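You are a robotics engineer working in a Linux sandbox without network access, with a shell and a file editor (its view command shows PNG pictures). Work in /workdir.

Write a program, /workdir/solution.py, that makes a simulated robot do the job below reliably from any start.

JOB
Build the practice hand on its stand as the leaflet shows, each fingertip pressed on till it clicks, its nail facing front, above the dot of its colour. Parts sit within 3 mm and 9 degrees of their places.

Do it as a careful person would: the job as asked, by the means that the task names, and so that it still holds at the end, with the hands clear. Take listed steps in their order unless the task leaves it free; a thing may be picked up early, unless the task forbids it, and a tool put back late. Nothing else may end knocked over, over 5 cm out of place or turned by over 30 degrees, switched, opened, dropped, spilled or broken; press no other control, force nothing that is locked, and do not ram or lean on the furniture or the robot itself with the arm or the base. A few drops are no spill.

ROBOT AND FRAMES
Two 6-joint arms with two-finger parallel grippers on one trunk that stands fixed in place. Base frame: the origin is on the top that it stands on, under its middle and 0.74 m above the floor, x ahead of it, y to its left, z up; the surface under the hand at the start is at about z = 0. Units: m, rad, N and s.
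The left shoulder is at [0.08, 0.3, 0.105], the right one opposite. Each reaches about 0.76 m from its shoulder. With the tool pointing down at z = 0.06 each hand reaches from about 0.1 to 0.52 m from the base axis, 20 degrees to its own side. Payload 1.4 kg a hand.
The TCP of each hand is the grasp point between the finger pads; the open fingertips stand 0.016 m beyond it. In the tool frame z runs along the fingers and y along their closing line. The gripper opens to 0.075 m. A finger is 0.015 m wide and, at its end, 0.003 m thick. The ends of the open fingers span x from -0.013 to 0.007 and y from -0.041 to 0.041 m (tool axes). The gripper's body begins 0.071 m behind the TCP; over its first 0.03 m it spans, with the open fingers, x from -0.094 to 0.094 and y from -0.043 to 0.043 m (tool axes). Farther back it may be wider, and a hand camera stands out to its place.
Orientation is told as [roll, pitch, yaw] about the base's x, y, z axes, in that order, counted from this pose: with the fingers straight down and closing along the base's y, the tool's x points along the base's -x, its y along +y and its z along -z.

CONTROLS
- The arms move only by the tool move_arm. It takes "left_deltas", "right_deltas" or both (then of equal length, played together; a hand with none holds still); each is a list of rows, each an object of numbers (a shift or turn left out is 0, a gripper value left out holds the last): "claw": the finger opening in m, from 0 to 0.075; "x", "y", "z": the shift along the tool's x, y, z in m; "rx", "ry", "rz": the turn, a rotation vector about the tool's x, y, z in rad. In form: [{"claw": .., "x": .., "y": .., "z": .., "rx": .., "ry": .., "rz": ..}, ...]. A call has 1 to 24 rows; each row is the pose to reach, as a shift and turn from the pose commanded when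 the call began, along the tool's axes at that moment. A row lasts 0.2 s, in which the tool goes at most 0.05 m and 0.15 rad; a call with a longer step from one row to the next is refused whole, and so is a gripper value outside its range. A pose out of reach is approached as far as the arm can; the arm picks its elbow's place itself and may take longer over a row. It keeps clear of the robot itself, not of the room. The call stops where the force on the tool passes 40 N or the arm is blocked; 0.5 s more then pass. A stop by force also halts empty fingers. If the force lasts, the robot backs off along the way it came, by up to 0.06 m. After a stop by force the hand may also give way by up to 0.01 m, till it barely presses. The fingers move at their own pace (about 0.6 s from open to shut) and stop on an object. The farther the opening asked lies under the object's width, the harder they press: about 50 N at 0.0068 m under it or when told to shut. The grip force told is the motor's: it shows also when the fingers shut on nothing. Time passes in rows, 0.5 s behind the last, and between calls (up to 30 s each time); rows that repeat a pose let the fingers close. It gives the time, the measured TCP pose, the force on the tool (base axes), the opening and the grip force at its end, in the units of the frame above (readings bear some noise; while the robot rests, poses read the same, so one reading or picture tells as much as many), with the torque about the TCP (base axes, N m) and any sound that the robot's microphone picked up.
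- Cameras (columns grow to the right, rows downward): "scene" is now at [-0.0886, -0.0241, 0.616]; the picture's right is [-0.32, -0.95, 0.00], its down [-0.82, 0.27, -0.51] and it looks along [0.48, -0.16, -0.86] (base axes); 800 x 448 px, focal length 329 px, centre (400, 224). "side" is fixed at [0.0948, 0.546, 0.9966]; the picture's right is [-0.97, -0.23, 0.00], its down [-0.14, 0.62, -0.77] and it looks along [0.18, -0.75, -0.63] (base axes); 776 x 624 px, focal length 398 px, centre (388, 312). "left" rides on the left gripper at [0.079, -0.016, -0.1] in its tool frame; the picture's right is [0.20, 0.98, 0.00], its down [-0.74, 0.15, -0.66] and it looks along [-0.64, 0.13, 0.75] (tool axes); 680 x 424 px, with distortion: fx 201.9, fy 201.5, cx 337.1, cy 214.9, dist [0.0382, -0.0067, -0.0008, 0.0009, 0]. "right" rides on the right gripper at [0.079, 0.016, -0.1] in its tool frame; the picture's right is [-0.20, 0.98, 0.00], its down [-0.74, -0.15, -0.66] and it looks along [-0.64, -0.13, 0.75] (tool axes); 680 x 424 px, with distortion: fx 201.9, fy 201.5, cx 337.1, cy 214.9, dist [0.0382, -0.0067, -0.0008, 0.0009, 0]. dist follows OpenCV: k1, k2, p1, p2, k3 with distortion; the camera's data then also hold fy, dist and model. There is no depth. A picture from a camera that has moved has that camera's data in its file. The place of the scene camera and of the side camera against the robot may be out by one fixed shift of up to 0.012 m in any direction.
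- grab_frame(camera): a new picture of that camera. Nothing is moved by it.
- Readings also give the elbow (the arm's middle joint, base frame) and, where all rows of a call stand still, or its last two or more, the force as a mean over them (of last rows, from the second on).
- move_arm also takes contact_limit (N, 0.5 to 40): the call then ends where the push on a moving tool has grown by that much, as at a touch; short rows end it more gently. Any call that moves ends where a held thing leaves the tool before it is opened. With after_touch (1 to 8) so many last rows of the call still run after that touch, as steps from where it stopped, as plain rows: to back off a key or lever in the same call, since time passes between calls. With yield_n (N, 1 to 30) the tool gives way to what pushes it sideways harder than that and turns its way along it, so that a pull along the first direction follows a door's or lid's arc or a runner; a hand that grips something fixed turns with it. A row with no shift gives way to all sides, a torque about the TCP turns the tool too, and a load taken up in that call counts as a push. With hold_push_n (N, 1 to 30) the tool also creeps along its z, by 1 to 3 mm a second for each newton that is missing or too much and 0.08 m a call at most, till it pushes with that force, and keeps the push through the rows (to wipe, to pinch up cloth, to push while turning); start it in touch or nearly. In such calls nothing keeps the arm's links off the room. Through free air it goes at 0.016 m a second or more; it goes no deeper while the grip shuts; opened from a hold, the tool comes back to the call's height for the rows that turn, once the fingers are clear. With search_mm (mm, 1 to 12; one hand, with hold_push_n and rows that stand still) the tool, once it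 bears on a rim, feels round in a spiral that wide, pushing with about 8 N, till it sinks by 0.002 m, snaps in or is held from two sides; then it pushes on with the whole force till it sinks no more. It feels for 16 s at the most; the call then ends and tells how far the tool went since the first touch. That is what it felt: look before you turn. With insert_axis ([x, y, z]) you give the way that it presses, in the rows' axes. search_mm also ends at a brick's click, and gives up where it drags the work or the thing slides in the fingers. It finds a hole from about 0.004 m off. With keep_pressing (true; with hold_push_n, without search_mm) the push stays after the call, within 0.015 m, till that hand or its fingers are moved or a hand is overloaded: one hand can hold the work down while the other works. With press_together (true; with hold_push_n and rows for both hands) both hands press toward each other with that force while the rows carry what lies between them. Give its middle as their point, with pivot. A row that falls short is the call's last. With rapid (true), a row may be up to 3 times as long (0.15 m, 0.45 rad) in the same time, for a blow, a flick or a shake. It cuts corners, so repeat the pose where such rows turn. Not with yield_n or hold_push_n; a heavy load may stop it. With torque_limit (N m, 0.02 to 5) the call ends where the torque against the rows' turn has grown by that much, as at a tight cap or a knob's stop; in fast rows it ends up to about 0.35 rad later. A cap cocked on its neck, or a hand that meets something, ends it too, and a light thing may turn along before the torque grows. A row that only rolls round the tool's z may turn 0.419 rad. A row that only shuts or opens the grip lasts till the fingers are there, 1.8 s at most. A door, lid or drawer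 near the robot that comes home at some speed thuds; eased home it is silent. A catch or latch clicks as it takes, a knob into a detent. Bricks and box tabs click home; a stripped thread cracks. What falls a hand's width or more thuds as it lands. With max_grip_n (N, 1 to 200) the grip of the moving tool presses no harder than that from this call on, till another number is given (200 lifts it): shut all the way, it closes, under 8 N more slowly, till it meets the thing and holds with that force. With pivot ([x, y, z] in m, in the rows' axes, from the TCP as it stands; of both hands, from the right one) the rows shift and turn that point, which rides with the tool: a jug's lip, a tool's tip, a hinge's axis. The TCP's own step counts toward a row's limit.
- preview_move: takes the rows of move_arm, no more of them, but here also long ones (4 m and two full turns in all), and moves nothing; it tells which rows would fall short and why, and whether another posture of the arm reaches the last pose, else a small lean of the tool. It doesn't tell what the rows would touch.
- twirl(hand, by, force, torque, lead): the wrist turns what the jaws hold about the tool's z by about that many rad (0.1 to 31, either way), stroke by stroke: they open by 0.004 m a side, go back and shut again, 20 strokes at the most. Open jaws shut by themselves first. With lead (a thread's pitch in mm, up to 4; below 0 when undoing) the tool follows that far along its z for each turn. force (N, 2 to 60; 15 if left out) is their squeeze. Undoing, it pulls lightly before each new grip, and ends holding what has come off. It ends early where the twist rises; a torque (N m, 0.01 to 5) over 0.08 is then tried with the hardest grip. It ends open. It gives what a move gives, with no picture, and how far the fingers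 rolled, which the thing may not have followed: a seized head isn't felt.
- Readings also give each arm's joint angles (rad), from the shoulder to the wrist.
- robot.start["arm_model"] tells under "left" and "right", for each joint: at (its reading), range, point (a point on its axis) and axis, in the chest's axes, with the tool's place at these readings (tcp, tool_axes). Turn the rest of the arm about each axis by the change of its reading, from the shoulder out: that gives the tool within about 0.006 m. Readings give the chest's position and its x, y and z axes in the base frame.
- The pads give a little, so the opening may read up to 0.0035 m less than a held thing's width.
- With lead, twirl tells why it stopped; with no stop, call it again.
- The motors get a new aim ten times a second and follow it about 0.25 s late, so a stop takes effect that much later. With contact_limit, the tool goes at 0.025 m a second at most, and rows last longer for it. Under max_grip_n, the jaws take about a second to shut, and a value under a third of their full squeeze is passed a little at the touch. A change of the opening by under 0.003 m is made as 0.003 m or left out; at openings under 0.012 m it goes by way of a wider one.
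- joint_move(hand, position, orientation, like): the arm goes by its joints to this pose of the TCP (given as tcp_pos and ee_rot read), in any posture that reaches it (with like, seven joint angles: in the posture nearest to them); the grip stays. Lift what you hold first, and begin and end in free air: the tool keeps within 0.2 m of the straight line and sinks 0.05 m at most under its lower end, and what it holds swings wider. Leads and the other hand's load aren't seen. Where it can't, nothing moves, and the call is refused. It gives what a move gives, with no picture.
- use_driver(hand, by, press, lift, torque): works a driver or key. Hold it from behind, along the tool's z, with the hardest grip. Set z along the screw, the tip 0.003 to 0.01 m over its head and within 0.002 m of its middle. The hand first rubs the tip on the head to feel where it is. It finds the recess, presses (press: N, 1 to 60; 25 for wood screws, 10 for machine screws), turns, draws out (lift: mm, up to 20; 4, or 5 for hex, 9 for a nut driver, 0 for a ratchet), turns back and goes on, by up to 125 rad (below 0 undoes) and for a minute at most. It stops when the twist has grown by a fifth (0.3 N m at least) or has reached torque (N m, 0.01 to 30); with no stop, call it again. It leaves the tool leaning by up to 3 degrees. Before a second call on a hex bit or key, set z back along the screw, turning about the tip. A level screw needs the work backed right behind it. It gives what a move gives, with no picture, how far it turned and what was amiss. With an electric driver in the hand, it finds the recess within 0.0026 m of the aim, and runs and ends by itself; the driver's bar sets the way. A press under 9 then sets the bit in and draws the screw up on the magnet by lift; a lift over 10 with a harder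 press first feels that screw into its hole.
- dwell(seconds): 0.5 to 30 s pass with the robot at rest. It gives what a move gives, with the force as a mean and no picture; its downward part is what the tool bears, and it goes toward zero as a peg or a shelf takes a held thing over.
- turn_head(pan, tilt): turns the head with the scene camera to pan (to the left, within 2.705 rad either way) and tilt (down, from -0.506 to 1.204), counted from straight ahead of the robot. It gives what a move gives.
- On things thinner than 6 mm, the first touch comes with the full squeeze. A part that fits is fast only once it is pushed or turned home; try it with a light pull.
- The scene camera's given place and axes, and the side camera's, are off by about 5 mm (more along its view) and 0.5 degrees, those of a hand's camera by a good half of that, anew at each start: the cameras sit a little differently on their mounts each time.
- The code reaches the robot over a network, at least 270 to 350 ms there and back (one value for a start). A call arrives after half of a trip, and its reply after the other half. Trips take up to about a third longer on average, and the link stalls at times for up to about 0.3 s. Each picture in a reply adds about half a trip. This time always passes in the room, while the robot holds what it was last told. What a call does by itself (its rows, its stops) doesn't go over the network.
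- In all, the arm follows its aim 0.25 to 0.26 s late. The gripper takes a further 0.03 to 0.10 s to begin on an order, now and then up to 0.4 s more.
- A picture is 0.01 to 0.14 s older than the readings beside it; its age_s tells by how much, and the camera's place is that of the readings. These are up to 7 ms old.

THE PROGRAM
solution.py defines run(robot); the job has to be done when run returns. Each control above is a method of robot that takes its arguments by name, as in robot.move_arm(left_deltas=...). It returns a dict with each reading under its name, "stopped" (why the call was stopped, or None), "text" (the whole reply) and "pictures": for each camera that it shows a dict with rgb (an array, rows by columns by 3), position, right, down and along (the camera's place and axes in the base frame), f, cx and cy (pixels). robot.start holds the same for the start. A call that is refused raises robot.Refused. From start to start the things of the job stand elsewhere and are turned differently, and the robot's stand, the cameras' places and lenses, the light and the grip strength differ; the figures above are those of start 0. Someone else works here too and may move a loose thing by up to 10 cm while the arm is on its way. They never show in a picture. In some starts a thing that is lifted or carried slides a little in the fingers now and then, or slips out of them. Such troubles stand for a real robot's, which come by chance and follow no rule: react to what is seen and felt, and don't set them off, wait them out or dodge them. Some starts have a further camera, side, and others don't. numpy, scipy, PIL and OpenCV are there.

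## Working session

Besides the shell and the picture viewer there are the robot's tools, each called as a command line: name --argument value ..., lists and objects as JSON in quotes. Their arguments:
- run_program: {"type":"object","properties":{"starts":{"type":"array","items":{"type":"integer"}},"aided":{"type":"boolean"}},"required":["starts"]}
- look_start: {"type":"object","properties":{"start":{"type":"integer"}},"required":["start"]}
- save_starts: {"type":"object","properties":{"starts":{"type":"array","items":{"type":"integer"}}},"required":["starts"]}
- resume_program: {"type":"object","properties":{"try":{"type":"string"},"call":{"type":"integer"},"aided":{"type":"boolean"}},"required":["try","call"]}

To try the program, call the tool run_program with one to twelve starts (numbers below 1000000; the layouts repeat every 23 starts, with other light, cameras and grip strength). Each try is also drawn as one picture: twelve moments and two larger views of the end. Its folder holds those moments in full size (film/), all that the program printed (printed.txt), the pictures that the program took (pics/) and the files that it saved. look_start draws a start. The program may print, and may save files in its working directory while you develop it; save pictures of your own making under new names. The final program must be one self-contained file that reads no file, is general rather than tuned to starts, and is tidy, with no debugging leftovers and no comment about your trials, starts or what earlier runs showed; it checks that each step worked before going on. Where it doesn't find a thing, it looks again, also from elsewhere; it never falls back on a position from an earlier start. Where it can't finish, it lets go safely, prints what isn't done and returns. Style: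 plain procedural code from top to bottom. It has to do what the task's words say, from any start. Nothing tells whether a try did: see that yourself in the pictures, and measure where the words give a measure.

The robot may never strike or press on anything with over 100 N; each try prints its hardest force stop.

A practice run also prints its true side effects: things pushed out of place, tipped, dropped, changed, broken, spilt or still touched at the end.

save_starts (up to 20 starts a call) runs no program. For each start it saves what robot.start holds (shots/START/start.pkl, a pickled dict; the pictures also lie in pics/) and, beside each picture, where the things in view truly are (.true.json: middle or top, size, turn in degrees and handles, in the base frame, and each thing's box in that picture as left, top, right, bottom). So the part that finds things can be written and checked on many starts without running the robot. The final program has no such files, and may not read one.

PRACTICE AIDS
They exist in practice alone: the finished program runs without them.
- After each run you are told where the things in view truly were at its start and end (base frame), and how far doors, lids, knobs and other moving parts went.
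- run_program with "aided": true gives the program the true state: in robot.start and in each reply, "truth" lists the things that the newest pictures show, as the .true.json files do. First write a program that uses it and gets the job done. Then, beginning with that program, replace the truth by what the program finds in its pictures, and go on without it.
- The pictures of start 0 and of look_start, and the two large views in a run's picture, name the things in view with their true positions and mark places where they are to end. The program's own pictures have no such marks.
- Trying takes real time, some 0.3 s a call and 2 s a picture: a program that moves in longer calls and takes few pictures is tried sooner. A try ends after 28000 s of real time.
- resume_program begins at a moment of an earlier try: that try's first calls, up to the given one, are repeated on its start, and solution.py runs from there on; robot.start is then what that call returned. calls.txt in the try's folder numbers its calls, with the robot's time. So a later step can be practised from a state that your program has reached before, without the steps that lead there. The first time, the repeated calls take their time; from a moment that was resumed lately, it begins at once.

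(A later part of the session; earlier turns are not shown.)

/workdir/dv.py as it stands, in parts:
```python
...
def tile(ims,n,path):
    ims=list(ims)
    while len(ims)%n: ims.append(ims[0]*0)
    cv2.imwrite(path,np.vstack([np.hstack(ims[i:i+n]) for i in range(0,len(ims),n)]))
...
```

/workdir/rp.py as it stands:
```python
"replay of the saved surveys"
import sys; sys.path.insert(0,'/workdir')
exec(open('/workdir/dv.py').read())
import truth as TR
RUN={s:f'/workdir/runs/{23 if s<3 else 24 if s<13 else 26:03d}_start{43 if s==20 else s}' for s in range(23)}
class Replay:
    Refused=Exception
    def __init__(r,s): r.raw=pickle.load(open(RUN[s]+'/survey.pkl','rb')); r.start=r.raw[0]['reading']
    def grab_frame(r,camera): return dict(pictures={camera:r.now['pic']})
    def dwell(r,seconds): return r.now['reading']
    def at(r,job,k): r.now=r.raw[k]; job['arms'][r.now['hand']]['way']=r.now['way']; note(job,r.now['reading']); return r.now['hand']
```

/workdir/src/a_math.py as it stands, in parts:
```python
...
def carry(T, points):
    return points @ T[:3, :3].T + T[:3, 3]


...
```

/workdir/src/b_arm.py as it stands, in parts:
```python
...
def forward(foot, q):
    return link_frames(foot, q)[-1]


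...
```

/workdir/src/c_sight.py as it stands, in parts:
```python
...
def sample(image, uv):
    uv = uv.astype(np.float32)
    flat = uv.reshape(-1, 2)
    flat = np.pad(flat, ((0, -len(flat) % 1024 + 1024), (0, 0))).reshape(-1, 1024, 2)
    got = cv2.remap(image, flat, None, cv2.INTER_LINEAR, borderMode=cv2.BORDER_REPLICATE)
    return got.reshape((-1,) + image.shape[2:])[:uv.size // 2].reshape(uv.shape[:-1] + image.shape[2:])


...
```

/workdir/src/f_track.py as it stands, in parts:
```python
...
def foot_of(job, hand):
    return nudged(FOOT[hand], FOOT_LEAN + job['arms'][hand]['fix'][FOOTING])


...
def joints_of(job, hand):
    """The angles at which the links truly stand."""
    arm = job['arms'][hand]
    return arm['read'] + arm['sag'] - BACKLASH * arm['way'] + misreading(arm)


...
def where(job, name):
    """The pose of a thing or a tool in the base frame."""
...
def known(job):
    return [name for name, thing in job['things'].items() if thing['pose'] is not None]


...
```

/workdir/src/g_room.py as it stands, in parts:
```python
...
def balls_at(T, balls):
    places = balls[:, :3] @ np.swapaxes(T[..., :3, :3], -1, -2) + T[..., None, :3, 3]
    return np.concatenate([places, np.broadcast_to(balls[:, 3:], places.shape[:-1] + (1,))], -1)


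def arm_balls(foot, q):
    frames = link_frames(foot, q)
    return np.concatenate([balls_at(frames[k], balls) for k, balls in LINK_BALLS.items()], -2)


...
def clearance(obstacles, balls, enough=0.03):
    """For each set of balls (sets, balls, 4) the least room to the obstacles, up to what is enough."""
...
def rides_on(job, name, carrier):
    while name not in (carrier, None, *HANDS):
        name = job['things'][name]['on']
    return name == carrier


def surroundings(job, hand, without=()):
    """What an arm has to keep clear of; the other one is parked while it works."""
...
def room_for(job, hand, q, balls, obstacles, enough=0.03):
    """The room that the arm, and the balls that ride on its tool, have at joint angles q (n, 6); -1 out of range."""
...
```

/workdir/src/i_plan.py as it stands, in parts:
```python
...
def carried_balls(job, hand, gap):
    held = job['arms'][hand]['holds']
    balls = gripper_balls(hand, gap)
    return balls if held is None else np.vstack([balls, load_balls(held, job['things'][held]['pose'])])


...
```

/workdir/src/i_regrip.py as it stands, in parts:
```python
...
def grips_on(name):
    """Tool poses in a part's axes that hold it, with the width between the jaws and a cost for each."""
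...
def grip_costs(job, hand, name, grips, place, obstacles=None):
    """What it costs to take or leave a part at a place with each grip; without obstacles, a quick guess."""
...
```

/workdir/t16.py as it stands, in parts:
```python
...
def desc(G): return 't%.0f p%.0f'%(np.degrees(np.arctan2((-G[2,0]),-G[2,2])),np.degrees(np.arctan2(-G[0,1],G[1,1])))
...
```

run_program --starts '[5,6,7,9,10,11,12,13]' --aided true

```text
start 5: the program ran to its end; ended at 467 s after 191 calls; force stops 0; side effects: none; picture: runs/035_start5/film.png
truly, at the start (base frame, m): hand stand middle [0.223, -0.202, 0.012], turned 109.0 degrees; practice little finger middle [0.355, -0.475, 0.033], turned -90.0 degrees; wrist piece middle [0.184, 0.135, 0.033], turned -103.0 degrees; palm piece middle [0.286, 0.11, 0.055], turned -103.0 degrees; practice finger middle [0.355, -0.397, 0.041], turned -90.0 degrees; practice long finger middle [0.355, -0.514, 0.047], turned -90.0 degrees; practice finger middle [0.355, -0.553, 0.041], turned -90.0 degrees; practice thumb middle [0.323, -0.308, 0.01], turned 175.0 degrees; blue fingertip middle [0.255, -0.436, 0.034], turned -90.0 degrees; teal fingertip middle [0.255, -0.553, 0.034], turned -90.0 degrees; yellow fingertip middle [0.239, -0.399, 0.024], turned 154.0 degrees; pink fingertip middle [0.236, -0.524, 0.024], turned -2.0 degrees; red fingertip middle [0.255, -0.475, 0.034], turned -90.0 degrees; finger holder middle [0.305, -0.475, 0.012], turned -90.0 degrees; palm holder middle [0.238, 0.122, 0.01], turned -103.0 degrees; purple t-shirt middle [0.449, -0.806, 0.046], its own corners (two of the hem, then the upper outer ends) [[0.547, -0.849, 0.002], [0.515, -0.83, 0.002], [0.545, -0.767, 0.031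], [0.544, -0.78, 0.004]], the middle of its top edge [0.39, -0.785, 0.079], 12% lying open
truly, at the end (base frame, m): hand stand middle [0.223, -0.202, 0.012], turned 109.0 degrees; practice little finger middle [0.355, -0.475, 0.033], turned -90.0 degrees; wrist piece middle [0.215, -0.205, 0.037], turned -70.0 degrees; palm piece middle [0.211, -0.193, 0.097], turned 109.0 degrees; practice finger middle [0.355, -0.397, 0.041], turned -90.0 degrees; practice long finger middle [0.355, -0.514, 0.047], turned -90.0 degrees; practice finger middle [0.355, -0.553, 0.041], turned -90.0 degrees; practice thumb middle [0.323, -0.308, 0.01], turned 175.0 degrees; blue fingertip middle [0.255, -0.436, 0.034], turned -90.0 degrees; teal fingertip middle [0.255, -0.553, 0.034], turned -90.0 degrees; yellow fingertip middle [0.239, -0.399, 0.024], turned 154.0 degrees; pink fingertip middle [0.236, -0.524, 0.024], turned -2.0 degrees; red fingertip middle [0.255, -0.475, 0.034], turned -90.0 degrees; finger holder middle [0.305, -0.475, 0.012], turned -90.0 degrees; palm holder middle [0.238, 0.122, 0.01], turned -103.0 degrees; practice hand leaflet middle [0.545, -0.064, 0.133], turned -87.0 degrees
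truly, parts that move: nail drill bit turns from 0 (shut) to 360 (open) degrees: -0 at the start, -0 to -0 on the way, -0 at the end

start 6: the program ran to its end; ended at 1814 s after 905 calls; force stops 0; side effects: none; picture: runs/035_start6/film.png
truly, at the start (base frame, m): hand stand middle [0.247, -0.209, 0.012], turned 75.0 degrees; practice little finger middle [0.355, -0.475, 0.033], turned -90.0 degrees; wrist piece middle [0.205, 0.099, 0.033], turned -93.0 degrees; palm piece middle [0.31, 0.093, 0.055], turned -93.0 degrees; practice finger middle [0.355, -0.397, 0.041], turned -90.0 degrees; practice long finger middle [0.355, -0.514, 0.047], turned -90.0 degrees; practice finger middle [0.355, -0.553, 0.041], turned -90.0 degrees; practice thumb middle [0.442, -0.527, 0.027], turned 161.0 degrees; blue fingertip middle [0.255, -0.436, 0.034], turned -90.0 degrees; teal fingertip middle [0.255, -0.553, 0.034], turned -90.0 degrees; yellow fingertip middle [0.255, -0.397, 0.034], turned -90.0 degrees; pink fingertip middle [0.236, -0.507, 0.024], turned -153.0 degrees; red fingertip middle [0.255, -0.475, 0.034], turned -90.0 degrees; finger holder middle [0.305, -0.475, 0.012], turned -90.0 degrees; palm holder middle [0.26, 0.097, 0.01], turned -93.0 degrees; purple t-shirt middle [0.449, -0.806, 0.046], its own corners (two of the hem, then the upper outer ends) [[0.547, -0.849, 0.002], [0.515, -0.83, 0.002], [0.545, -0.767, 0.031], [0.544, -0.78, 0.004]], the middle of its top edge [0.39, -0.785, 0.079], 12% lying open
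truly, at the end (base frame, m): hand stand middle [0.247, -0.209, 0.012], turned 75.0 degrees; practice little finger middle [0.229, -0.239, 0.163], turned -106.0 degrees; wrist piece middle [0.239, -0.207, 0.037], turned -106.0 degrees; palm piece middle [0.242, -0.194, 0.097], turned 74.0 degrees; practice finger middle [0.236, -0.217, 0.171], turned -106.0 degrees; practice long finger middle [0.242, -0.196, 0.177], turned 75.0 degrees; practice finger middle [0.247, -0.175, 0.171], turned 74.0 degrees; practice thumb middle [0.255, -0.148, 0.129], turned -106.0 degrees; blue fingertip middle [0.23, -0.239, 0.201], turned 75.0 degrees; teal fingertip middle [0.236, -0.217, 0.217], turned 75.0 degrees; yellow fingertip middle [0.241, -0.196, 0.229], turned 75.0 degrees; pink fingertip middle [0.248, -0.175, 0.217], turned 79.0 degrees; red fingertip middle [0.255, -0.148, 0.165], turned 74.0 degrees; finger holder middle [0.305, -0.475, 0.012], turned -90.0 degrees
truly, parts that move: nail drill bit turns from 0 (shut) to 360 (open) degrees: -0 at the start, -0 to -0 on the way, -0 at the end

start 7: the program ran to its end; ended at 747 s after 272 calls; force stops 0; side effects: none; picture: runs/035_start7/film.png
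truly, at the start (base frame, m): hand stand middle [0.398, -0.273, 0.012], turned -27.0 degrees; practice little finger middle [0.109, -0.119, 0.033], turned 135.0 degrees; wrist piece middle [0.615, -0.41, 0.033], turned 141.0 degrees; palm piece middle [0.549, -0.491, 0.055], turned 141.0 degrees; practice finger middle [0.164, -0.174, 0.041], turned 135.0 degrees; practice long finger middle [0.081, -0.091, 0.047], turned 135.0 degrees; practice finger middle [0.054, -0.063, 0.041], turned 135.0 degrees; practice thumb middle [0.25, 0.007, 0.027], turned 149.0 degrees; blue fingertip middle [0.207, -0.076, 0.034], turned 135.0 degrees; teal fingertip middle [0.125, 0.007, 0.034], turned 135.0 degrees; yellow fingertip middle [0.235, -0.104, 0.034], turned 135.0 degrees; pink fingertip middle [0.153, -0.02, 0.034], turned 135.0 degrees; red fingertip middle [0.18, -0.048, 0.034], turned 135.0 degrees; palm holder middle [0.581, -0.453, 0.01], turned 141.0 degrees; practice hand leaflet middle [0.267, -0.554, 0.133], turned 144.0 degrees; finger holder middle [0.144, -0.084, 0.012], turned 135.0 degrees
truly, at the end (base frame, m): hand stand middle [0.398, -0.273, 0.012], turned -27.0 degrees; practice little finger middle [0.109, -0.119, 0.033], turned 135.0 degrees; wrist piece middle [0.401, -0.266, 0.037], turned 153.0 degrees; palm piece middle [0.549, -0.491, 0.055], turned 141.0 degrees; practice finger middle [0.164, -0.174, 0.041], turned 135.0 degrees; practice long finger middle [0.081, -0.091, 0.047], turned 135.0 degrees; practice finger middle [0.054, -0.063, 0.041], turned 135.0 degrees; practice thumb middle [0.25, 0.007, 0.027], turned 149.0 degrees; blue fingertip middle [0.207, -0.076, 0.034], turned 135.0 degrees; teal fingertip middle [0.125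, 0.007, 0.034], turned 135.0 degrees; yellow fingertip middle [0.235, -0.104, 0.034], turned 135.0 degrees; pink fingertip middle [0.153, -0.02, 0.034], turned 135.0 degrees; red fingertip middle [0.18, -0.048, 0.034], turned 135.0 degrees; palm holder middle [0.581, -0.453, 0.01], turned 141.0 degrees; practice hand leaflet middle [0.267, -0.554, 0.133], turned 144.0 degrees; finger holder middle [0.144, -0.084, 0.012], turned 135.0 degrees

start 9: the program ran to its end; ended at 1550 s after 746 calls; force stops 0; side effects: none; picture: runs/035_start9/film.png
truly, at the start (base frame, m): hand stand middle [0.413, -0.213, 0.012], turned 112.0 degrees; practice little finger middle [0.12, -0.127, 0.033], turned 135.0 degrees; wrist piece middle [0.515, -0.288, 0.019], turned -116.0 degrees; palm piece middle [0.596, -0.479, 0.055], turned 151.0 degrees; practice finger middle [0.175, -0.182, 0.041], turned 135.0 degrees; practice long finger middle [0.093, -0.1, 0.047], turned 135.0 degrees; practice finger middle [0.065, -0.072, 0.041], turned 135.0 degrees; practice thumb middle [0.215, -0.238, 0.027], turned -177.0 degrees; blue fingertip middle [0.219, -0.084, 0.034], turned 135.0 degrees; teal fingertip middle [0.136, -0.001, 0.034], turned 135.0 degrees; yellow fingertip middle [0.246, -0.111, 0.034], turned 135.0 degrees; pink fingertip middle [0.164, -0.029, 0.034], turned 135.0 degrees; red fingertip middle [0.191, -0.056, 0.034], turned 135.0 degrees; practice hand leaflet middle [0.321, -0.564, 0.133], turned 141.0 degrees; palm holder middle [0.621, -0.436, 0.01], turned 151.0 degrees; finger holder middle [0.156, -0.092, 0.012], turned 135.0 degrees
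truly, at the end (base frame, m): hand stand middle [0.413, -0.213, 0.012], turned 112.0 degrees; practice little finger middle [0.418, -0.247, 0.163], turned 114.0 degrees; wrist piece middle [0.405, -0.216, 0.037], turned 114.0 degrees; palm piece middle [0.4, -0.204, 0.097], turned 114.0 degrees; practice finger middle [0.409, -0.226, 0.171], turned 114.0 degrees; practice long finger middle [0.4, -0.206, 0.177], turned 113.0 degrees; practice finger middle [0.391, -0.186, 0.171], turned 114.0 degrees; practice thumb middle [0.38, -0.161, 0.129], turned -66.0 degrees; blue fingertip middle [0.418, -0.246, 0.2], turned 114.0 degrees; teal fingertip middle [0.41, -0.226, 0.216], turned 112.0 degrees; yellow fingertip middle [0.401, -0.206, 0.228], turned 113.0 degrees; pink fingertip middle [0.392, -0.186, 0.216], turned 113.0 degrees; red fingertip middle [0.381, -0.161, 0.164], turned 114.0 degrees; practice hand leaflet middle [0.321, -0.564, 0.133], turned 141.0 degrees

start 10: the program ran to its end; ended at 1477 s after 725 calls; force stops 0; side effects: ph tip index is still touched; picture: runs/035_start10/film.png
truly, at the start (base frame, m): hand stand middle [0.21, -0.188, 0.012], turned 11.0 degrees; practice little finger middle [0.355, -0.375, 0.033], turned -90.0 degrees; wrist piece middle [0.232, 0.195, 0.033], turned -89.0 degrees; palm piece middle [0.214, 0.089, 0.051], turned 125.0 degrees; practice finger middle [0.355, -0.297, 0.041], turned -90.0 degrees; practice long finger middle [0.355, -0.414, 0.047], turned -90.0 degrees; practice finger middle [0.355, -0.453, 0.041], turned -90.0 degrees; practice thumb middle [0.442, -0.35, 0.027], turned 76.0 degrees; blue fingertip middle [0.255, -0.336, 0.034], turned -90.0 degrees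; teal fingertip middle [0.255, -0.453, 0.034], turned -90.0 degrees; yellow fingertip middle [0.255, -0.297, 0.034], turned -90.0 degrees; pink fingertip middle [0.242, -0.418, 0.024], turned 22.0 degrees; red fingertip middle [0.255, -0.375, 0.034], turned -90.0 degrees; palm holder middle [0.287, 0.196, 0.01], turned -89.0 degrees; purple t-shirt middle [0.449, -0.706, 0.046], its own corners (two of the hem, then the upper outer ends) [[0.547, -0.749, 0.002], [0.515, -0.73, 0.002], [0.545, -0.667, 0.031], [0.544, -0.68, 0.004]], the middle of its top edge [0.39, -0.685, 0.079], 12% lying open; finger holder middle [0.305, -0.375, 0.012], turned -90.0 degrees
truly, at the end (base frame, m): hand stand middle [0.21, -0.188, 0.012], turned 11.0 degrees; practice little finger middle [0.176, -0.188, 0.163], turned 12.0 degrees; wrist piece middle [0.208, -0.181, 0.037], turned -168.0 degrees; palm piece middle [0.221, -0.178, 0.097], turned 12.0 degrees; practice finger middle [0.198, -0.183, 0.171], turned -167.0 degrees; practice long finger middle [0.219, -0.179, 0.177], turned 12.0 degrees; practice finger middle [0.241, -0.174, 0.171], turned 12.0 degrees; practice thumb middle [0.268, -0.167, 0.129], turned 12.0 degrees; blue fingertip middle [0.177, -0.189, 0.201], turned 12.0 degrees; teal fingertip middle [0.198, -0.183, 0.216], turned 16.0 degrees; yellow fingertip middle [0.255, -0.297, 0.034], turned -90.0 degrees; pink fingertip middle [0.242, -0.433, 0.048], turned 20.0 degrees; red fingertip middle [0.268, -0.168, 0.164], turned 9.0 degrees; finger holder middle [0.305, -0.375, 0.012], turned -90.0 degrees; purple t-shirt middle [0.449, -0.706, 0.046], its own corners (two of the hem, then the upper outer ends) [[0.547, -0.749, 0.002], [0.515, -0.73, 0.002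], [0.545, -0.667, 0.031], [0.544, -0.68, 0.004]], the middle of its top edge [0.39, -0.685, 0.079], 12% lying open; buffer block middle [0.661, -0.45, 0.023], turned -110.0 degrees
truly, parts that move: nail drill bit turns from 0 (shut) to 360 (open) degrees: -0 at the start, -0 to -0 on the way, -0 at the end

start 11: the program ran to its end; ended at 1537 s after 753 calls; force stops 0; side effects: none; picture: runs/035_start11/film.png
truly, at the start (base frame, m): hand stand middle [0.208, 0.058, 0.012], turned 32.0 degrees; practice little finger middle [0.305, -0.225, 0.033], turned -90.0 degrees; wrist piece middle [0.154, 0.179, 0.031], turned 4.0 degrees; palm piece middle [0.324, 0.306, 0.055], turned -81.0 degrees; practice finger middle [0.305, -0.147, 0.041], turned -90.0 degrees; practice long finger middle [0.305, -0.264, 0.047], turned -90.0 degrees; practice finger middle [0.305, -0.303, 0.041], turned -90.0 degrees; practice thumb middle [0.39, -0.184, 0.027], turned 150.0 degrees; blue fingertip middle [0.205, -0.186, 0.034], turned -90.0 degrees; teal fingertip middle [0.219, -0.317, 0.024], turned -82.0 degrees; yellow fingertip middle [0.205, -0.147, 0.034], turned -90.0 degrees; pink fingertip middle [0.205, -0.264, 0.034], turned -90.0 degrees; red fingertip middle [0.205, -0.225, 0.034], turned -90.0 degrees; palm holder middle [0.274, 0.299, 0.01], turned -81.0 degrees; practice hand leaflet middle [0.525, 0.14, 0.133], turned -90.0 degrees; finger holder middle [0.255, -0.225, 0.012], turned -90.0 degrees
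truly, at the end (base frame, m): hand stand middle [0.208, 0.058, 0.012], turned 32.0 degrees; practice little finger middle [0.175, 0.047, 0.163], turned -146.0 degrees; wrist piece middle [0.203, 0.065, 0.037], turned -148.0 degrees; palm piece middle [0.214, 0.071, 0.097], turned 33.0 degrees; practice finger middle [0.194, 0.058, 0.171], turned -147.0 degrees; practice long finger middle [0.212, 0.07, 0.177], turned -147.0 degrees; practice finger middle [0.231, 0.082, 0.171], turned -147.0 degrees; practice thumb middle [0.254, 0.098, 0.129], turned -147.0 degrees; red fingertip middle [0.254, 0.097, 0.164], turned 34.0 degrees; purple t-shirt middle [0.399, -0.556, 0.046], its own corners (two of the hem, then the upper outer ends) [[0.497, -0.599, 0.002], [0.465, -0.58, 0.002], [0.495, -0.517, 0.031], [0.494, -0.53, 0.004]], the middle of its top edge [0.34, -0.535, 0.079], 12% lying open; palm holder middle [0.274, 0.299, 0.01], turned -81.0 degrees
truly, parts that move: nail drill bit turns from 0 (shut) to 360 (open) degrees: -0 at the start, -0 to -0 on the way, -0 at the end

start 12: the program ran to its end; ended at 575 s after 208 calls; force stops 0; side effects: none; picture: runs/035_start12/film.png
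truly, at the start (base frame, m): hand stand middle [0.408, -0.252, 0.012], turned 24.0 degrees; practice little finger middle [0.12, -0.127, 0.033], turned 135.0 degrees; wrist piece middle [0.618, -0.407, 0.033], turned 165.0 degrees; palm piece middle [0.591, -0.508, 0.055], turned 165.0 degrees; practice finger middle [0.175, -0.182, 0.041], turned 135.0 degrees; practice long finger middle [0.093, -0.1, 0.047], turned 135.0 degrees; practice finger middle [0.065, -0.072, 0.041], turned 135.0 degrees; practice thumb middle [0.04, -0.169, 0.027], turned -23.0 degrees; blue fingertip middle [0.219, -0.084, 0.034], turned 135.0 degrees; teal fingertip middle [0.136, -0.001, 0.034], turned 135.0 degrees; yellow fingertip middle [0.246, -0.111, 0.034], turned 135.0 degrees; pink fingertip middle [0.164, -0.029, 0.034], turned 135.0 degrees; red fingertip middle [0.191, -0.056, 0.034], turned 135.0 degrees; practice hand leaflet middle [0.299, -0.567, 0.133], turned 138.0 degrees; palm holder middle [0.604, -0.46, 0.01], turned 165.0 degrees; finger holder middle [0.156, -0.092, 0.012], turned 135.0 degrees
truly, at the end (base frame, m): hand stand middle [0.408, -0.252, 0.012], turned 24.0 degrees; practice little finger middle [0.12, -0.127, 0.033], turned 135.0 degrees; wrist piece middle [0.405, -0.245, 0.037], turned -156.0 degrees; palm piece middle [0.591, -0.508, 0.055], turned 165.0 degrees; practice finger middle [0.175, -0.182, 0.041], turned 135.0 degrees; practice long finger middle [0.093, -0.1, 0.047], turned 135.0 degrees; practice finger middle [0.065, -0.072, 0.041], turned 135.0 degrees; practice thumb middle [0.04, -0.169, 0.027], turned -23.0 degrees; blue fingertip middle [0.219, -0.084, 0.034], turned 135.0 degrees; teal fingertip middle [0.136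, -0.001, 0.034], turned 135.0 degrees; yellow fingertip middle [0.246, -0.111, 0.034], turned 135.0 degrees; pink fingertip middle [0.164, -0.029, 0.034], turned 135.0 degrees; red fingertip middle [0.191, -0.056, 0.034], turned 135.0 degrees; finger holder middle [0.156, -0.092, 0.012], turned 135.0 degrees; practice hand leaflet middle [0.299, -0.567, 0.133], turned 138.0 degrees; palm holder middle [0.604, -0.46, 0.01], turned 165.0 degrees

start 13: the program ran to its end; ended at 473 s after 198 calls; force stops 0; side effects: none; picture: runs/035_start13/film.png
truly, at the start (base frame, m): hand stand middle [0.246, -0.188, 0.012], turned 2.0 degrees; practice little finger middle [0.367, -0.47, 0.033], turned -85.0 degrees; wrist piece middle [0.24, 0.125, 0.033], turned -88.0 degrees; palm piece middle [0.345, 0.127, 0.055], turned -88.0 degrees; practice finger middle [0.36, -0.392, 0.041], turned -85.0 degrees; practice long finger middle [0.37, -0.509, 0.047], turned -85.0 degrees; practice finger middle [0.373, -0.548, 0.041], turned -85.0 degrees; practice thumb middle [0.137, -0.565, 0.01], turned -84.0 degrees; blue fingertip middle [0.264, -0.44, 0.034], turned -85.0 degrees; teal fingertip middle [0.273, -0.556, 0.034], turned -85.0 degrees; yellow fingertip middle [0.274, -0.407, 0.024], turned -21.0 degrees; pink fingertip middle [0.27, -0.517, 0.034], turned -85.0 degrees; red fingertip middle [0.267, -0.478, 0.034], turned -85.0 degrees; palm holder middle [0.295, 0.126, 0.01], turned -88.0 degrees; finger holder middle [0.317, -0.474, 0.012], turned -85.0 degrees; purple t-shirt middle [0.449, -0.806, 0.046], its own corners (two of the hem, then the upper outer ends) [[0.547, -0.849, 0.002], [0.515, -0.83, 0.002], [0.545, -0.767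, 0.031], [0.544, -0.78, 0.004]], the middle of its top edge [0.39, -0.785, 0.079], 12% lying open
truly, at the end (base frame, m): hand stand middle [0.246, -0.188, 0.012], turned 2.0 degrees; practice little finger middle [0.367, -0.47, 0.033], turned -85.0 degrees; wrist piece middle [0.245, -0.179, 0.037], turned -179.0 degrees; palm piece middle [0.258, -0.179, 0.097], turned 1.0 degrees; practice finger middle [0.36, -0.392, 0.041], turned -85.0 degrees; practice long finger middle [0.37, -0.509, 0.047], turned -85.0 degrees; practice finger middle [0.373, -0.548, 0.041], turned -85.0 degrees; practice thumb middle [0.137, -0.565, 0.01], turned -84.0 degrees; blue fingertip middle [0.264, -0.44, 0.034], turned -85.0 degrees; teal fingertip middle [0.273, -0.556, 0.034], turned -85.0 degrees; yellow fingertip middle [0.274, -0.407, 0.024], turned -21.0 degrees; finger holder middle [0.317, -0.474, 0.012], turned -85.0 degrees; palm holder middle [0.295, 0.126, 0.01], turned -88.0 degrees; practice hand leaflet middle [0.559, -0.061, 0.133], turned -83.0 degrees
truly, parts that move: nail drill bit turns from 0 (shut) to 360 (open) degrees: -0 at the start, -0 to -0 on the way, -0 at the end
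```

```bash
cd /workdir; python lg.py 35 | cut -c1-900
```

```text
## 035_start5 miss[thumb, pink tip, yellow tip]; ID thumb 4/89; ID None 4; ID yellow tip 4/92; ID pink tip 4/91; wrist R t15 p180 0.5 L4; palm R t15 p180 1.5; thumb R t55 p45 plie > L t55 p45 8.8 
   TROUBLE RuntimeError('there is no free way') work:104>build:80>move_part:82>move_part:59>grasp:39>travel:91>go_to:98 cpu 62 call 191
   TROUBLE RuntimeError('there is no free way') work:102>clear_hands:93>park:86>go_to:98 cpu 65 call 191
   TROUBLE RuntimeError('there is no free way') work:102>clear_hands:93>park:86>go_to:98 cpu 69 call 191
   TROUBLE RuntimeError('there is no free way') work:102>clear_hands:93>park:86>go_to:98 cpu 73 call 191
   TROUBLE RuntimeError('there is no free way') work:102>clear_hands:93>park:86>go_to:98 cpu 76 call 191
   TROUBLE RuntimeError('there is no free way') work:102>clear_hands:93>park:86>go_to:98 cpu 80 call 191
   END cpu 80 call 191
## 035_start6 miss[thumb, pink tip]; ID thumb 4/1; ID None 4; ID pink tip 4/92; wrist R t20 p180 0.5; palm L t-10 p-0 psock > R t25 p-0 5.1; palm R t25 p-0 0.7; thumb R t25 p-0 0.9; little R t30 p90 1.0; ring R t25 p165 1.3; index R t25 p-0 0.7; long R t30 p-0 1.2; red R t15 p-0 1.4 e4.4/5.3 snap 20N(3,1); blue R t10 p-0 pup > L t55 p180 7.4; blue L t55 p180 4.3 L8 e5.2/5.7 snap 24.5N(1,1); teal R t10 p-0 pup > L t50 p180 6.2; teal L t50 p180 3.0 L4 e5.4/5.7 snap 24.5N(1,1); pink R t-35 p90 fup > R t40 p-0 9.9 S!; pink R t45 p-0 3.0 e5.9/6.3 snap 20N(-1,0); yellow R t-0 p-0 pup > L t50 p180 6.7; yellow L t50 p180 3.7 L4 e5.6/5.5 snap 17N(0,1); miss[]; BUILT
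   END cpu 117 call 905
## 035_start7 miss[thumb]; ID thumb 4/0; wrist R t40 p180 0.7; palm NONE 
   TROUBLE RuntimeError('the palm cannot be found or reached') work:104>build:84 cpu 26 call 88
   miss[]; miss[]; palm NONE 
   TROUBLE RuntimeError('the palm cannot be found or reached') work:104>build:84 cpu 31 call 126
   miss[]; miss[]; palm NONE 
   TROUBLE RuntimeError('the palm cannot be found or reached') work:104>build:84 cpu 37 call 162
   miss[]; miss[]; palm NONE 
   TROUBLE RuntimeError('the palm cannot be found or reached') work:104>build:84 cpu 42 call 198
   miss[]; miss[]; palm NONE 
   TROUBLE RuntimeError('the palm cannot be found or reached') work:104>build:84 cpu 47 call 235
   miss[]; miss[]; palm NONE 
   TROUBLE RuntimeError('the palm cannot be found or reached') work:104>build:84 cpu 52 call 272
   END cpu 52 call 272
## 035_start9 miss[wrist, thumb]; ID wrist 4/94; ID thumb 4/1; wrist NONE 
   TROUBLE RuntimeError('the wrist cannot be found or reached') work:104>build:84 cpu 31 call 67
   miss[]; wrist NONE 
   TROUBLE RuntimeError('the wrist cannot be found or reached') work:104>build:84 cpu 35 call 99
   miss[]; wrist NONE 
   TROUBLE RuntimeError('the wrist cannot be found or reached') work:104>build:84 cpu 39 call 129
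   miss[]; wrist R t-60 p90 plie > R t50 p-90 8.4; wrist R t55 p-90 2.4 S!; palm R t40 p180 1.3; thumb R t15 p-15 1.7 
   TROUBLE RuntimeError('there is no free way') work:104>build:80>move_part:82>move_part:59>grasp:39>travel:91>go_to:98 cpu 53 call 255
   miss[]; miss[]; thumb R t15 p-15 1.7; little R t30 p-105 1.3; ring R t35 p-150 1.7; index R t20 p-90 0.8 L2; long R t30 p-90 2.4 L2; red L t45 p180 2.8 L4 e5.2/6.2 snap 18.5N(4,1); blue R t20 p-90 2.2 e5.7/5.7 snap 17N(0,2); teal R t20 p-90 3.4 e5.6/5.7 snap 20N(0,1); pink R t25 p-90 2.5 e5.3/5.4 snap 20N(1,2); yellow R t25 p-90 2.7 L2 e5.5/5.8 snap 14N(1,2); miss[]; BUILT
   END cpu 98 call 746
## 035_start10 miss[palm, thumb, pink tip]; ID palm 4/0; ID thumb 4/2; ID None 4; ID pink tip 4/92; wrist R t20 p180 1.2 W1; palm R t25 p-0 0.6; thumb R t15 p180 0.9 S!; little R t30 p-0 1.0; ring R t20 p180 0.9; index R t25 p-0 0.6; long R t30 p-0 1.0; red R t10 p-0 1.2 e4.7/5.7 snap 20N(0,0); blue R t5 p-0 pup > L t35 p-90 6.4; blue L t35 p-90 3.4 L7 W4 e5.5/6.0 snap 23N(-0,1); teal R t45 p30 6.3 L4 e5.6/5.9 32N(1,-1)
   TROUBLE RuntimeError('the teal tip does not click') work:104>build:80>move_part:82>move_part:67>press:89>press:190 cpu 88 call 621
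   miss[]; miss[]; teal L t40 p-90 4.9 e3.7/3.7 snap 20N(-1,0); pink R t55 p-75 pup > R t30 p-0 9.7 S! 
   TROUBLE RuntimeError('there is no room for the gripper as it now holds the pink tip') work:104>build:80>move_part:82>move_part:62>set_down:102>carry_over:88 cpu 102 call 715
   TROUBLE RuntimeError('there is no room for the gripper as it now holds the pink tip') set_down:102>carry_over:88 cpu 102 call 721
   TROUBLE RuntimeError('the pink tip cannot be put down') work:102>clear_hands:91>put_back:218 cpu 102 call 721
   TROUBLE RuntimeError('there is no room for the gripper as it now holds the pink tip') set_down:102>carry_over:88 cpu 102 call 725
   TROUBLE RuntimeError('the pink tip cannot be put down') work:102>clear_hands:91>put_back:218 cpu 102 call 725
   END cpu 102 call 725
## 035_start11 miss[wrist, thumb, teal tip]; ID thumb 4/1; ID wrist 4/8; ID None 4; ID teal tip 4/91; wrist L t10 p180 0.5; palm L t5 p180 0.9; thumb R t25 p180 1.0; little R t20 p180 0.8; ring R t20 p180 0.8 L3; index R t35 p165 1.1; long R t30 p180 1.0; red R t-0 p180 fup > R t20 p-0 4.9; red R t20 p-0 1.9 e6.0/6.0 snap 21.5N(1,-0); blue R t30 p90 3.1 e5.8/5.7 snap 17N(1,-2); teal R t-100 p90 flie > L t80 p-90 14.7; teal L t70 p-90 5.4 e5.9/6.5 12.5N(-2,0)
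   ! call 537 move_arm None ["left hand out of reach, approached as far as the arm can: row 1 (row 1: the arm would meet the robot's body; short by 0.003 m and 0.017 rad)"]
   TROUBLE RuntimeError('the move was stopped (it fell short)') work:104>build:80>move_part:82>move_part:67>press:89>press:189>push:142>bear:115>send:56 cpu 96 call 537
   miss[]; miss[]; teal R t35 p-0 2.2 e4.0/4.0 snap 23N(-2,0); pink R t25 p15 3.9 L2 e5.8/6.0 snap 15.5N(-0,-0); yellow R t45 p90 3.2 L2 W1 e5.7/5.8 snap 24.5N(-0,-2); miss[]; BUILT
   END cpu 114 call 753
## 035_start12 miss[thumb]
   TROUBLE RuntimeError('there is no free way') travel:91>go_to:98 cpu 27 call 40
   ID thumb 3/1
   ! call 53 move_arm None ["right hand out of reach, approached as far as the arm can: row 10 (row 10: the arm would meet the robot's body; short by 0.016 m and 0.07 rad)"]
   TROUBLE RuntimeError('the move was stopped (it fell short)') travel:91>go_to:99>follow:76>send:56 cpu 32 call 53
   wrist R t40 p180 0.7; palm NONE 
   TROUBLE RuntimeError('the palm cannot be found or reached') work:104>build:84 cpu 37 call 95
   miss[]; miss[]; palm NONE 
   TROUBLE RuntimeError('the palm cannot be found or reached') work:104>build:84 cpu 42 call 134
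   miss[]; miss[]; palm NONE 
   TROUBLE RuntimeError('the palm cannot be found or reached') work:104>build:84 cpu 47 call 172
   miss[]; miss[]; palm NONE 
   TROUBLE RuntimeError('the palm cannot be found or reached') work:104>build:84 cpu 52 call 208
   END cpu 52 call 208
## 035_start13 miss[thumb, yellow tip]; ID yellow tip 4/90; ID None 4; ID thumb 4/89; wrist R t20 p180 0.5 L4; palm L t55 p-0 1.7; thumb NONE; little R t30 p-0 0.9 
   TROUBLE RuntimeError('there is no free way') work:104>build:80>move_part:82>move_part:59>grasp:39>travel:90>park:86>go_to:98 cpu 55 call 198
   TROUBLE RuntimeError('there is no free way') work:102>clear_hands:93>park:86>go_to:98 cpu 60 call 198
   TROUBLE RuntimeError('there is no free way') work:102>clear_hands:93>park:86>go_to:98 cpu 64 call 198
   TROUBLE RuntimeError('there is no free way') work:102>clear_hands:93>park:86>go_to:98 cpu 69 call 198
   TROUBLE RuntimeError('there is no free way') work:102>clear_hands:93>park:86>go_to:98 cpu 73 call 198
   TROUBLE RuntimeError('there is no free way') work:102>clear_hands:93>park:86>go_to:98 cpu 78 call 198
   END cpu 78 call 198
```

```bash
cd /workdir; export OMP_NUM_THREADS=1 OPENBLAS_NUM_THREADS=1; cat >> rs.py <<'E'
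def last_view(run): return max(int(os.path.basename(f)[:3]) for f in glob.glob(f'runs/{run}/views/*.pkl'))
def last_cp(run,k=-1): return pickle.load(open(sorted(glob.glob(f'runs/{run}/cp_*.pkl'),key=lambda f:int(f.split('cp_')[1][:-4]))[k],'rb'))
def why(job,hand,q,balls=None):
    "what limits the room at q"
    balls=carried_balls(job,hand,job['arms'][hand]['gap']) if balls is None else balls
    obs=surroundings(job,hand); foot=foot_of(job,hand); q=q[None]
    names=[n for n in known(job) if not rides_on(job,n,hand)]; names+=['robot']*(len(obs)-len(names)-len(job['room'])-len(CAMERA_POLE))+['room']*len(job['room'])+['pole']*len(CAMERA_POLE)
    links,placed=arm_balls(foot,q),balls_at(forward(foot,q),balls); out={}
    for n,o in zip(names,obs):
        for t,b in(('grip',placed),('link',links[:,2:])):
            c=clearance([o],b)[0]
            if c<.03: out[n+'/'+t]=min(out.get(n+'/'+t,9),round(c*1e3,1))
    for t,b in(('grip',placed),('link',links[:,2:])):
        c=(b[...,2]-b[...,3]-sample(job['clutter'],b[...,:2]/CELL+50)).min()
        if c<.03: out['clutter/'+t]=round(c*1e3,1)
    return round(room_for(job,hand,q,balls,obs)[0]*1e3,1),q[0].round(2),{k:float(v) for k,v in out.items()}
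def cmap(job,path):
    im=cv2.resize((job['clutter']/.2*255).astype(np.uint8),None,fx=8,fy=8,interpolation=cv2.INTER_NEAREST); im=cv2.cvtColor(im,cv2.COLOR_GRAY2BGR)
    for n in known(job):
        p=carry(where(job,n),SHAPES[n]['hull'])[:,:2]/CELL*8+404
        cv2.polylines(im,[cv2.convexHull(p.astype(np.int32))],True,(0,255,0) if n in PLATES else (0,160,255),1)
    for f in (*FOOT.values(),np.eye(4)): cv2.circle(im,tuple((f[:2,3]/CELL*8+404).astype(int)),20,(255,0,0),1)
    im=im[::-1,300:]
    if path: cv2.imwrite(path,im)
    return im
E
cat > t26.py <<'E'
exec(open('/workdir/rs.py').read())
ims=[]
for run in ('035_start5','035_start13','035_start7','035_start12','035_start9'):
    job,more=last_cp(run,-1 if run[-1]!='9' else 1)
    print(run,len(job['room']))
    for h in HANDS: print('  ',h,why(job,h,joints_of(job,h)),why(job,h,PARKED[h])[0])
    ims.append(cmap(job,None)[100:760,:300+150])
tile(ims,3,'v/a.png')
E
python t26.py
```

```text
035_start5 0
   left (np.float64(30.0), array([ 0.89, -0.45,  1.34,  1.16,  0.02, -0.05]), {}) 30.0
   right (np.float64(1.0), array([ 0.59, -0.32,  2.06,  1.49,  0.24,  1.85]), {'palm/grip': 1.0}) 30.0
035_start13 0
   left (np.float64(1.8), array([-1.43,  0.88,  0.71,  1.36, -0.93, -1.37]), {'palm/grip': 1.8, 'robot/grip': 9.0, 'robot/link': 9.0}) 30.0
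   right (np.float64(30.0), array([-0.91, -0.46,  1.35,  1.2 , -0.02, -0.01]), {}) 30.0
035_start7 0
   left (np.float64(30.0), array([ 0.9 , -0.45,  1.35,  1.2 ,  0.  ,  0.  ]), {}) 30.0
   right (np.float64(30.0), array([-0.9 , -0.45,  1.35,  1.2 ,  0.  ,  0.  ]), {}) 30.0
035_start12 0
   left (np.float64(30.0), array([ 0.9 , -0.45,  1.35,  1.2 ,  0.  ,  0.  ]), {}) 30.0
   right (np.float64(30.0), array([-0.9 , -0.45,  1.36,  1.21, -0.  ,  0.  ]), {}) 30.0
035_start9 0
   left (np.float64(30.0), array([ 0.91, -0.45,  1.35,  1.2 , -0.02,  0.  ]), {}) 30.0
   right (np.float64(30.0), array([-0.91, -0.46,  1.35,  1.2 , -0.01, -0.  ]), {}) 30.0
```

View /workdir/v/a.png

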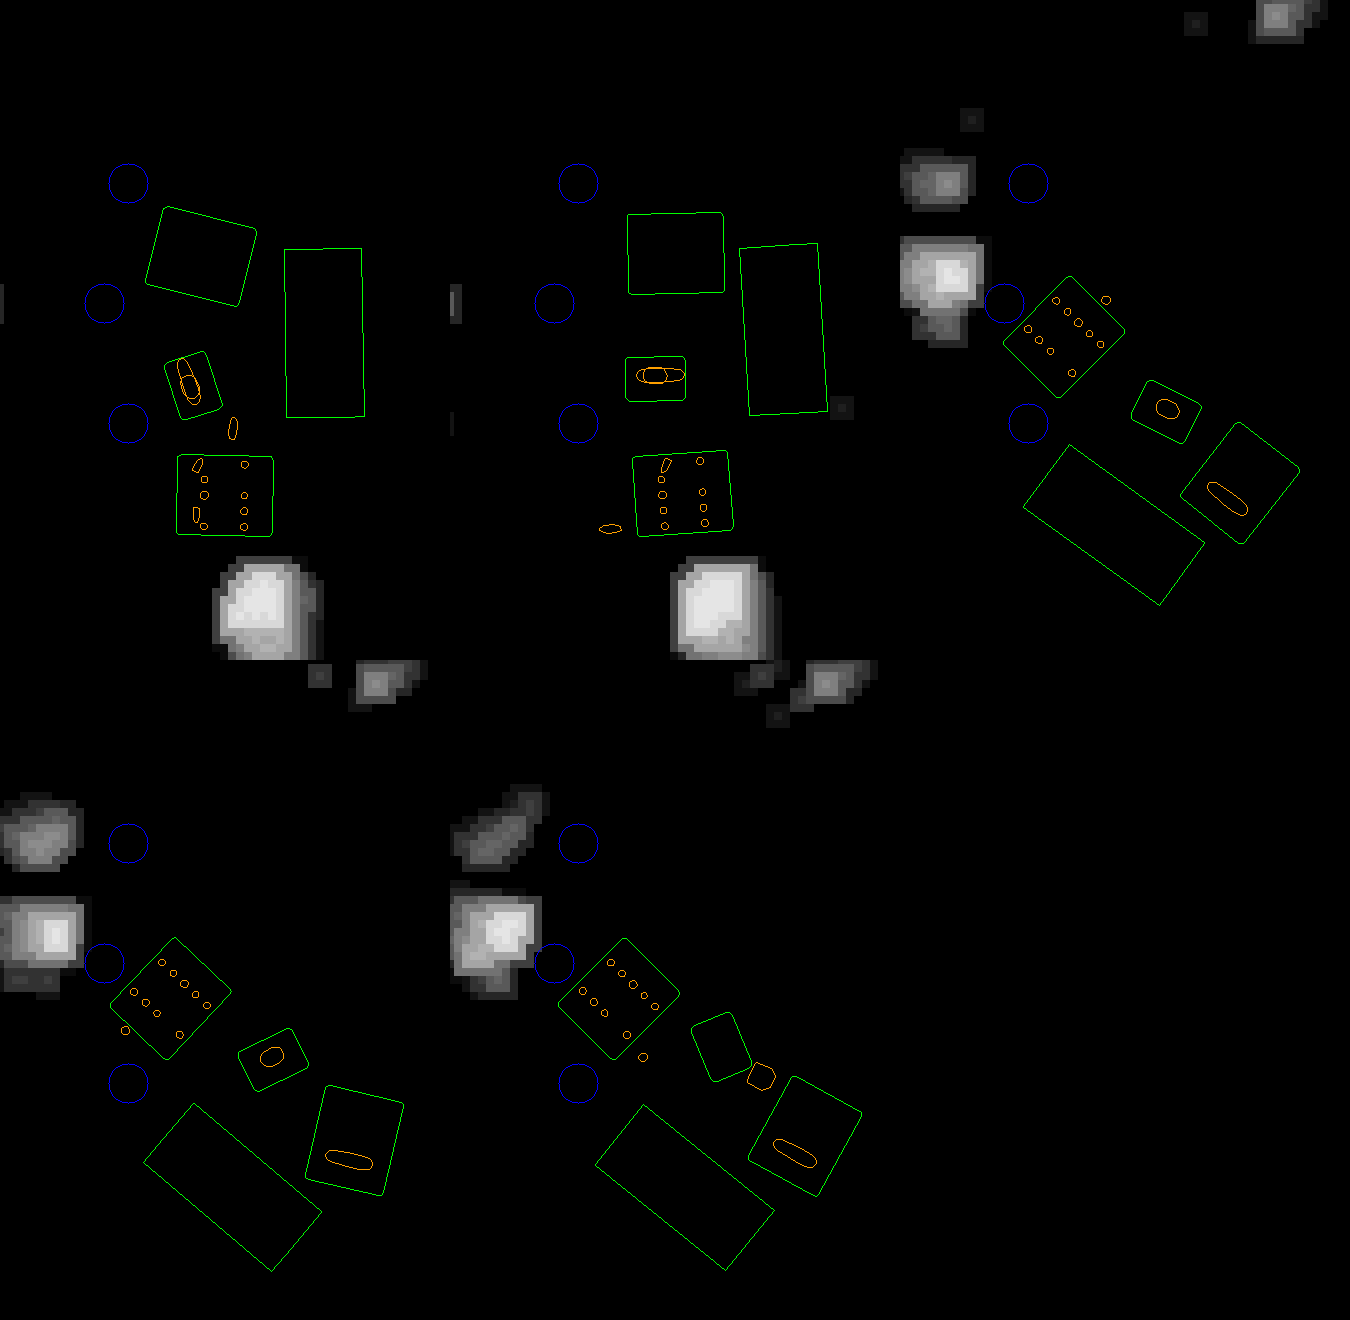

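```bash
cd /workdir; export OMP_NUM_THREADS=1 OPENBLAS_NUM_THREADS=1; cat t16.py; cat > t27.py <<'E'
exec(open('/workdir/rs.py').read())
for run,name,k in (('035_start7','palm',-1),('035_start12','palm',-1),('035_start9','wrist',1),('035_start13','thumb',-1)):
    job,more=last_cp(run,k)
    grips=grips_on(name); on,seat=SEATS[name]
    print(run,name,where(job,name)[:3,3])
    for t,pl in (('now',dict(on=None,seat=where(job,name),final=False)),('goal',dict(on=on,seat=seat,final=True))):
        for h in HANDS:
            for obs in (None,surroundings(job,h,[name])):
                c=grip_costs(job,h,name,grips,pl,obs); ok=np.flatnonzero(np.isfinite(c))
                d={}
                for i in ok:
                    a,b=desc(grips['tool'][i]).split(); d.setdefault(b,set()).add(int(a[1:]))
                print('  ',t,h,obs is not None,len(ok),{k:(min(v),max(v)) for k,v in d.items()})
E
python t27.py
```

```text
exec(open('/workdir/rp.py').read())
ORDER=['wrist','palm','thumb','little finger','ring finger','index finger','long finger','red tip','blue tip','teal tip','pink tip','yellow tip']
def stand_at(job,h,q): job['arms'][h].update(read=q-misreading(job['arms'][h]),sag=0*q,way=0*q)
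def desc(G): return 't%.0f p%.0f'%(np.degrees(np.arctan2((-G[2,0]),-G[2,2])),np.degrees(np.arctan2(-G[0,1],G[1,1])))
def pdesc(p): return 'SEAT' if p['final'] else p['on'][:1]+('sock' if p['socket'] else 'up' if p['seat'][2,2]>.9 else 'lie')
def loaded(s):
    job,shots=pickle.load(open(f'st/{s}b.pkl','rb')); TP=true_poses(TR.things(s))
    for h in HANDS: stand_at(job,h,PARKED[h])
    for n in STORES:
        if job['things'][n]['pose'] is None and n in TP: put(job,n,None,where(job,'stand')@inverse(TP['stand'])@TP[n],doubt(1,1))
    return job
if __name__=='__main__':
  for s in eval(sys.argv[1]):
    job=loaded(s); out=[]; t00=time.time()
    for n in ORDER:
        t0=time.time(); P=plan_moves(job,n)
        if len(P)!=1 or P[0][2]['total']>3: out.append('   %s%s: '%(n,' (loose %.0f)'%(np.arccos(where(job,n)[2,2])/DEG) if job['things'][n]['on'] is None else '')+(' > '.join(h[0].upper()+' '+desc(g['tool'])+' '+pdesc(p) for h,g,p in P)+' %.1f'%P[0][2]['total'] if P else 'NONE')+' %.0fs'%(time.time()-t0))
        put(job,n,*SEATS[n],IN_SOCKET)
    print(s,'%.0fs'%(time.time()-t00)); print('\n'.join(out),flush=True)
035_start7 palm [ 0.569 -0.495  0.024]
   now left False 0 {}
   now left True 0 {}
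   now right False 46 {'p180': (30, 80)}
   now right True 44 {'p180': (30, 70)}
   goal left False 18 {'p-0': (70, 100)}
   goal left True 16 {'p-0': (70, 90)}
   goal right False 85 {'p-0': (5, 90)}
   goal right True 85 {'p-0': (5, 90)}
035_start12 palm [ 0.626 -0.493  0.024]
   now left False 0 {}
   now left True 0 {}
   now right False 34 {'p180': (40, 80)}
   now right True 32 {'p180': (40, 70)}
   goal left False 0 {}
   goal left True 0 {}
   goal right False 81 {'p-0': (5, 90)}
   goal right True 81 {'p-0': (5, 90)}
035_start9 wrist [ 0.533 -0.289  0.021]
   now left False 0 {}
   now left True 0 {}
   now right False 27 {'p90': (-90, -45)}
   now right True 19 {'p90': (-90, -55)}
   goal left False 16 {'p180': (45, 60)}
   goal left True 16 {'p180': (45, 60)}
   goal right False 213 {'p-0': (-60, 30), 'p180': (-45, 60), 'p-90': (-10, 60)}
   goal right True 209 {'p-0': (-55, 30), 'p180': (-45, 60), 'p-90': (-10, 60)}
035_start13 thumb [ 0.153 -0.562  0.01 ]
   now left False 0 {}
   now left True 0 {}
   now right False 247 {'p-0': (55, 110), 'p180': (-120, -45), 'p15': (55, 110), 'p-165': (-120, -45), 'p30': (55, 110), 'p-150': (-120, -45), 'p45': (50, 100), 'p-135': (-120, -45), 'p60': (55, 100), 'p-120': (-120, -45), 'p-15': (55, 60)}
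   now right True 40 {'p15': (55, 110), 'p-165': (-110, -45), 'p-0': (90, 90), 'p180': (-90, -90), 'p30': (55, 100), 'p-150': (-110, -80)}
   goal left False 313 {'p-75': (35, 100), 'p-60': (35, 100), 'p-45': (35, 100), 'p-30': (40, 100), 'p-15': (45, 100), 'p-0': (70, 90), 'p180': (-70, -45), 'p60': (-50, -35), 'p-120': (55, 90), 'p-105': (40, 100), 'p-90': (35, 100)}
   goal left True 0 {}
   goal right False 732 {'p-45': (5, 55), 'p135': (-60, -5), 'p-30': (5, 80), 'p150': (-80, -10), 'p-15': (5, 90), 'p-0': (5, 80), 'p15': (5, 80), 'p30': (5, 80), 'p45': (5, 80), 'p60': (5, 90), 'p75': (5, 80), 'p-105': (-80, -15), 'p90': (5, 60), 'p-90': (-70, -5), 'p-75': (-35, -10), 'p105': (10, 20)}
   goal right True 97 {'p-30': (5, 20), 'p-15': (5, 35), 'p-0': (5, 45), 'p15': (5, 35), 'p30': (5, 20)}
```

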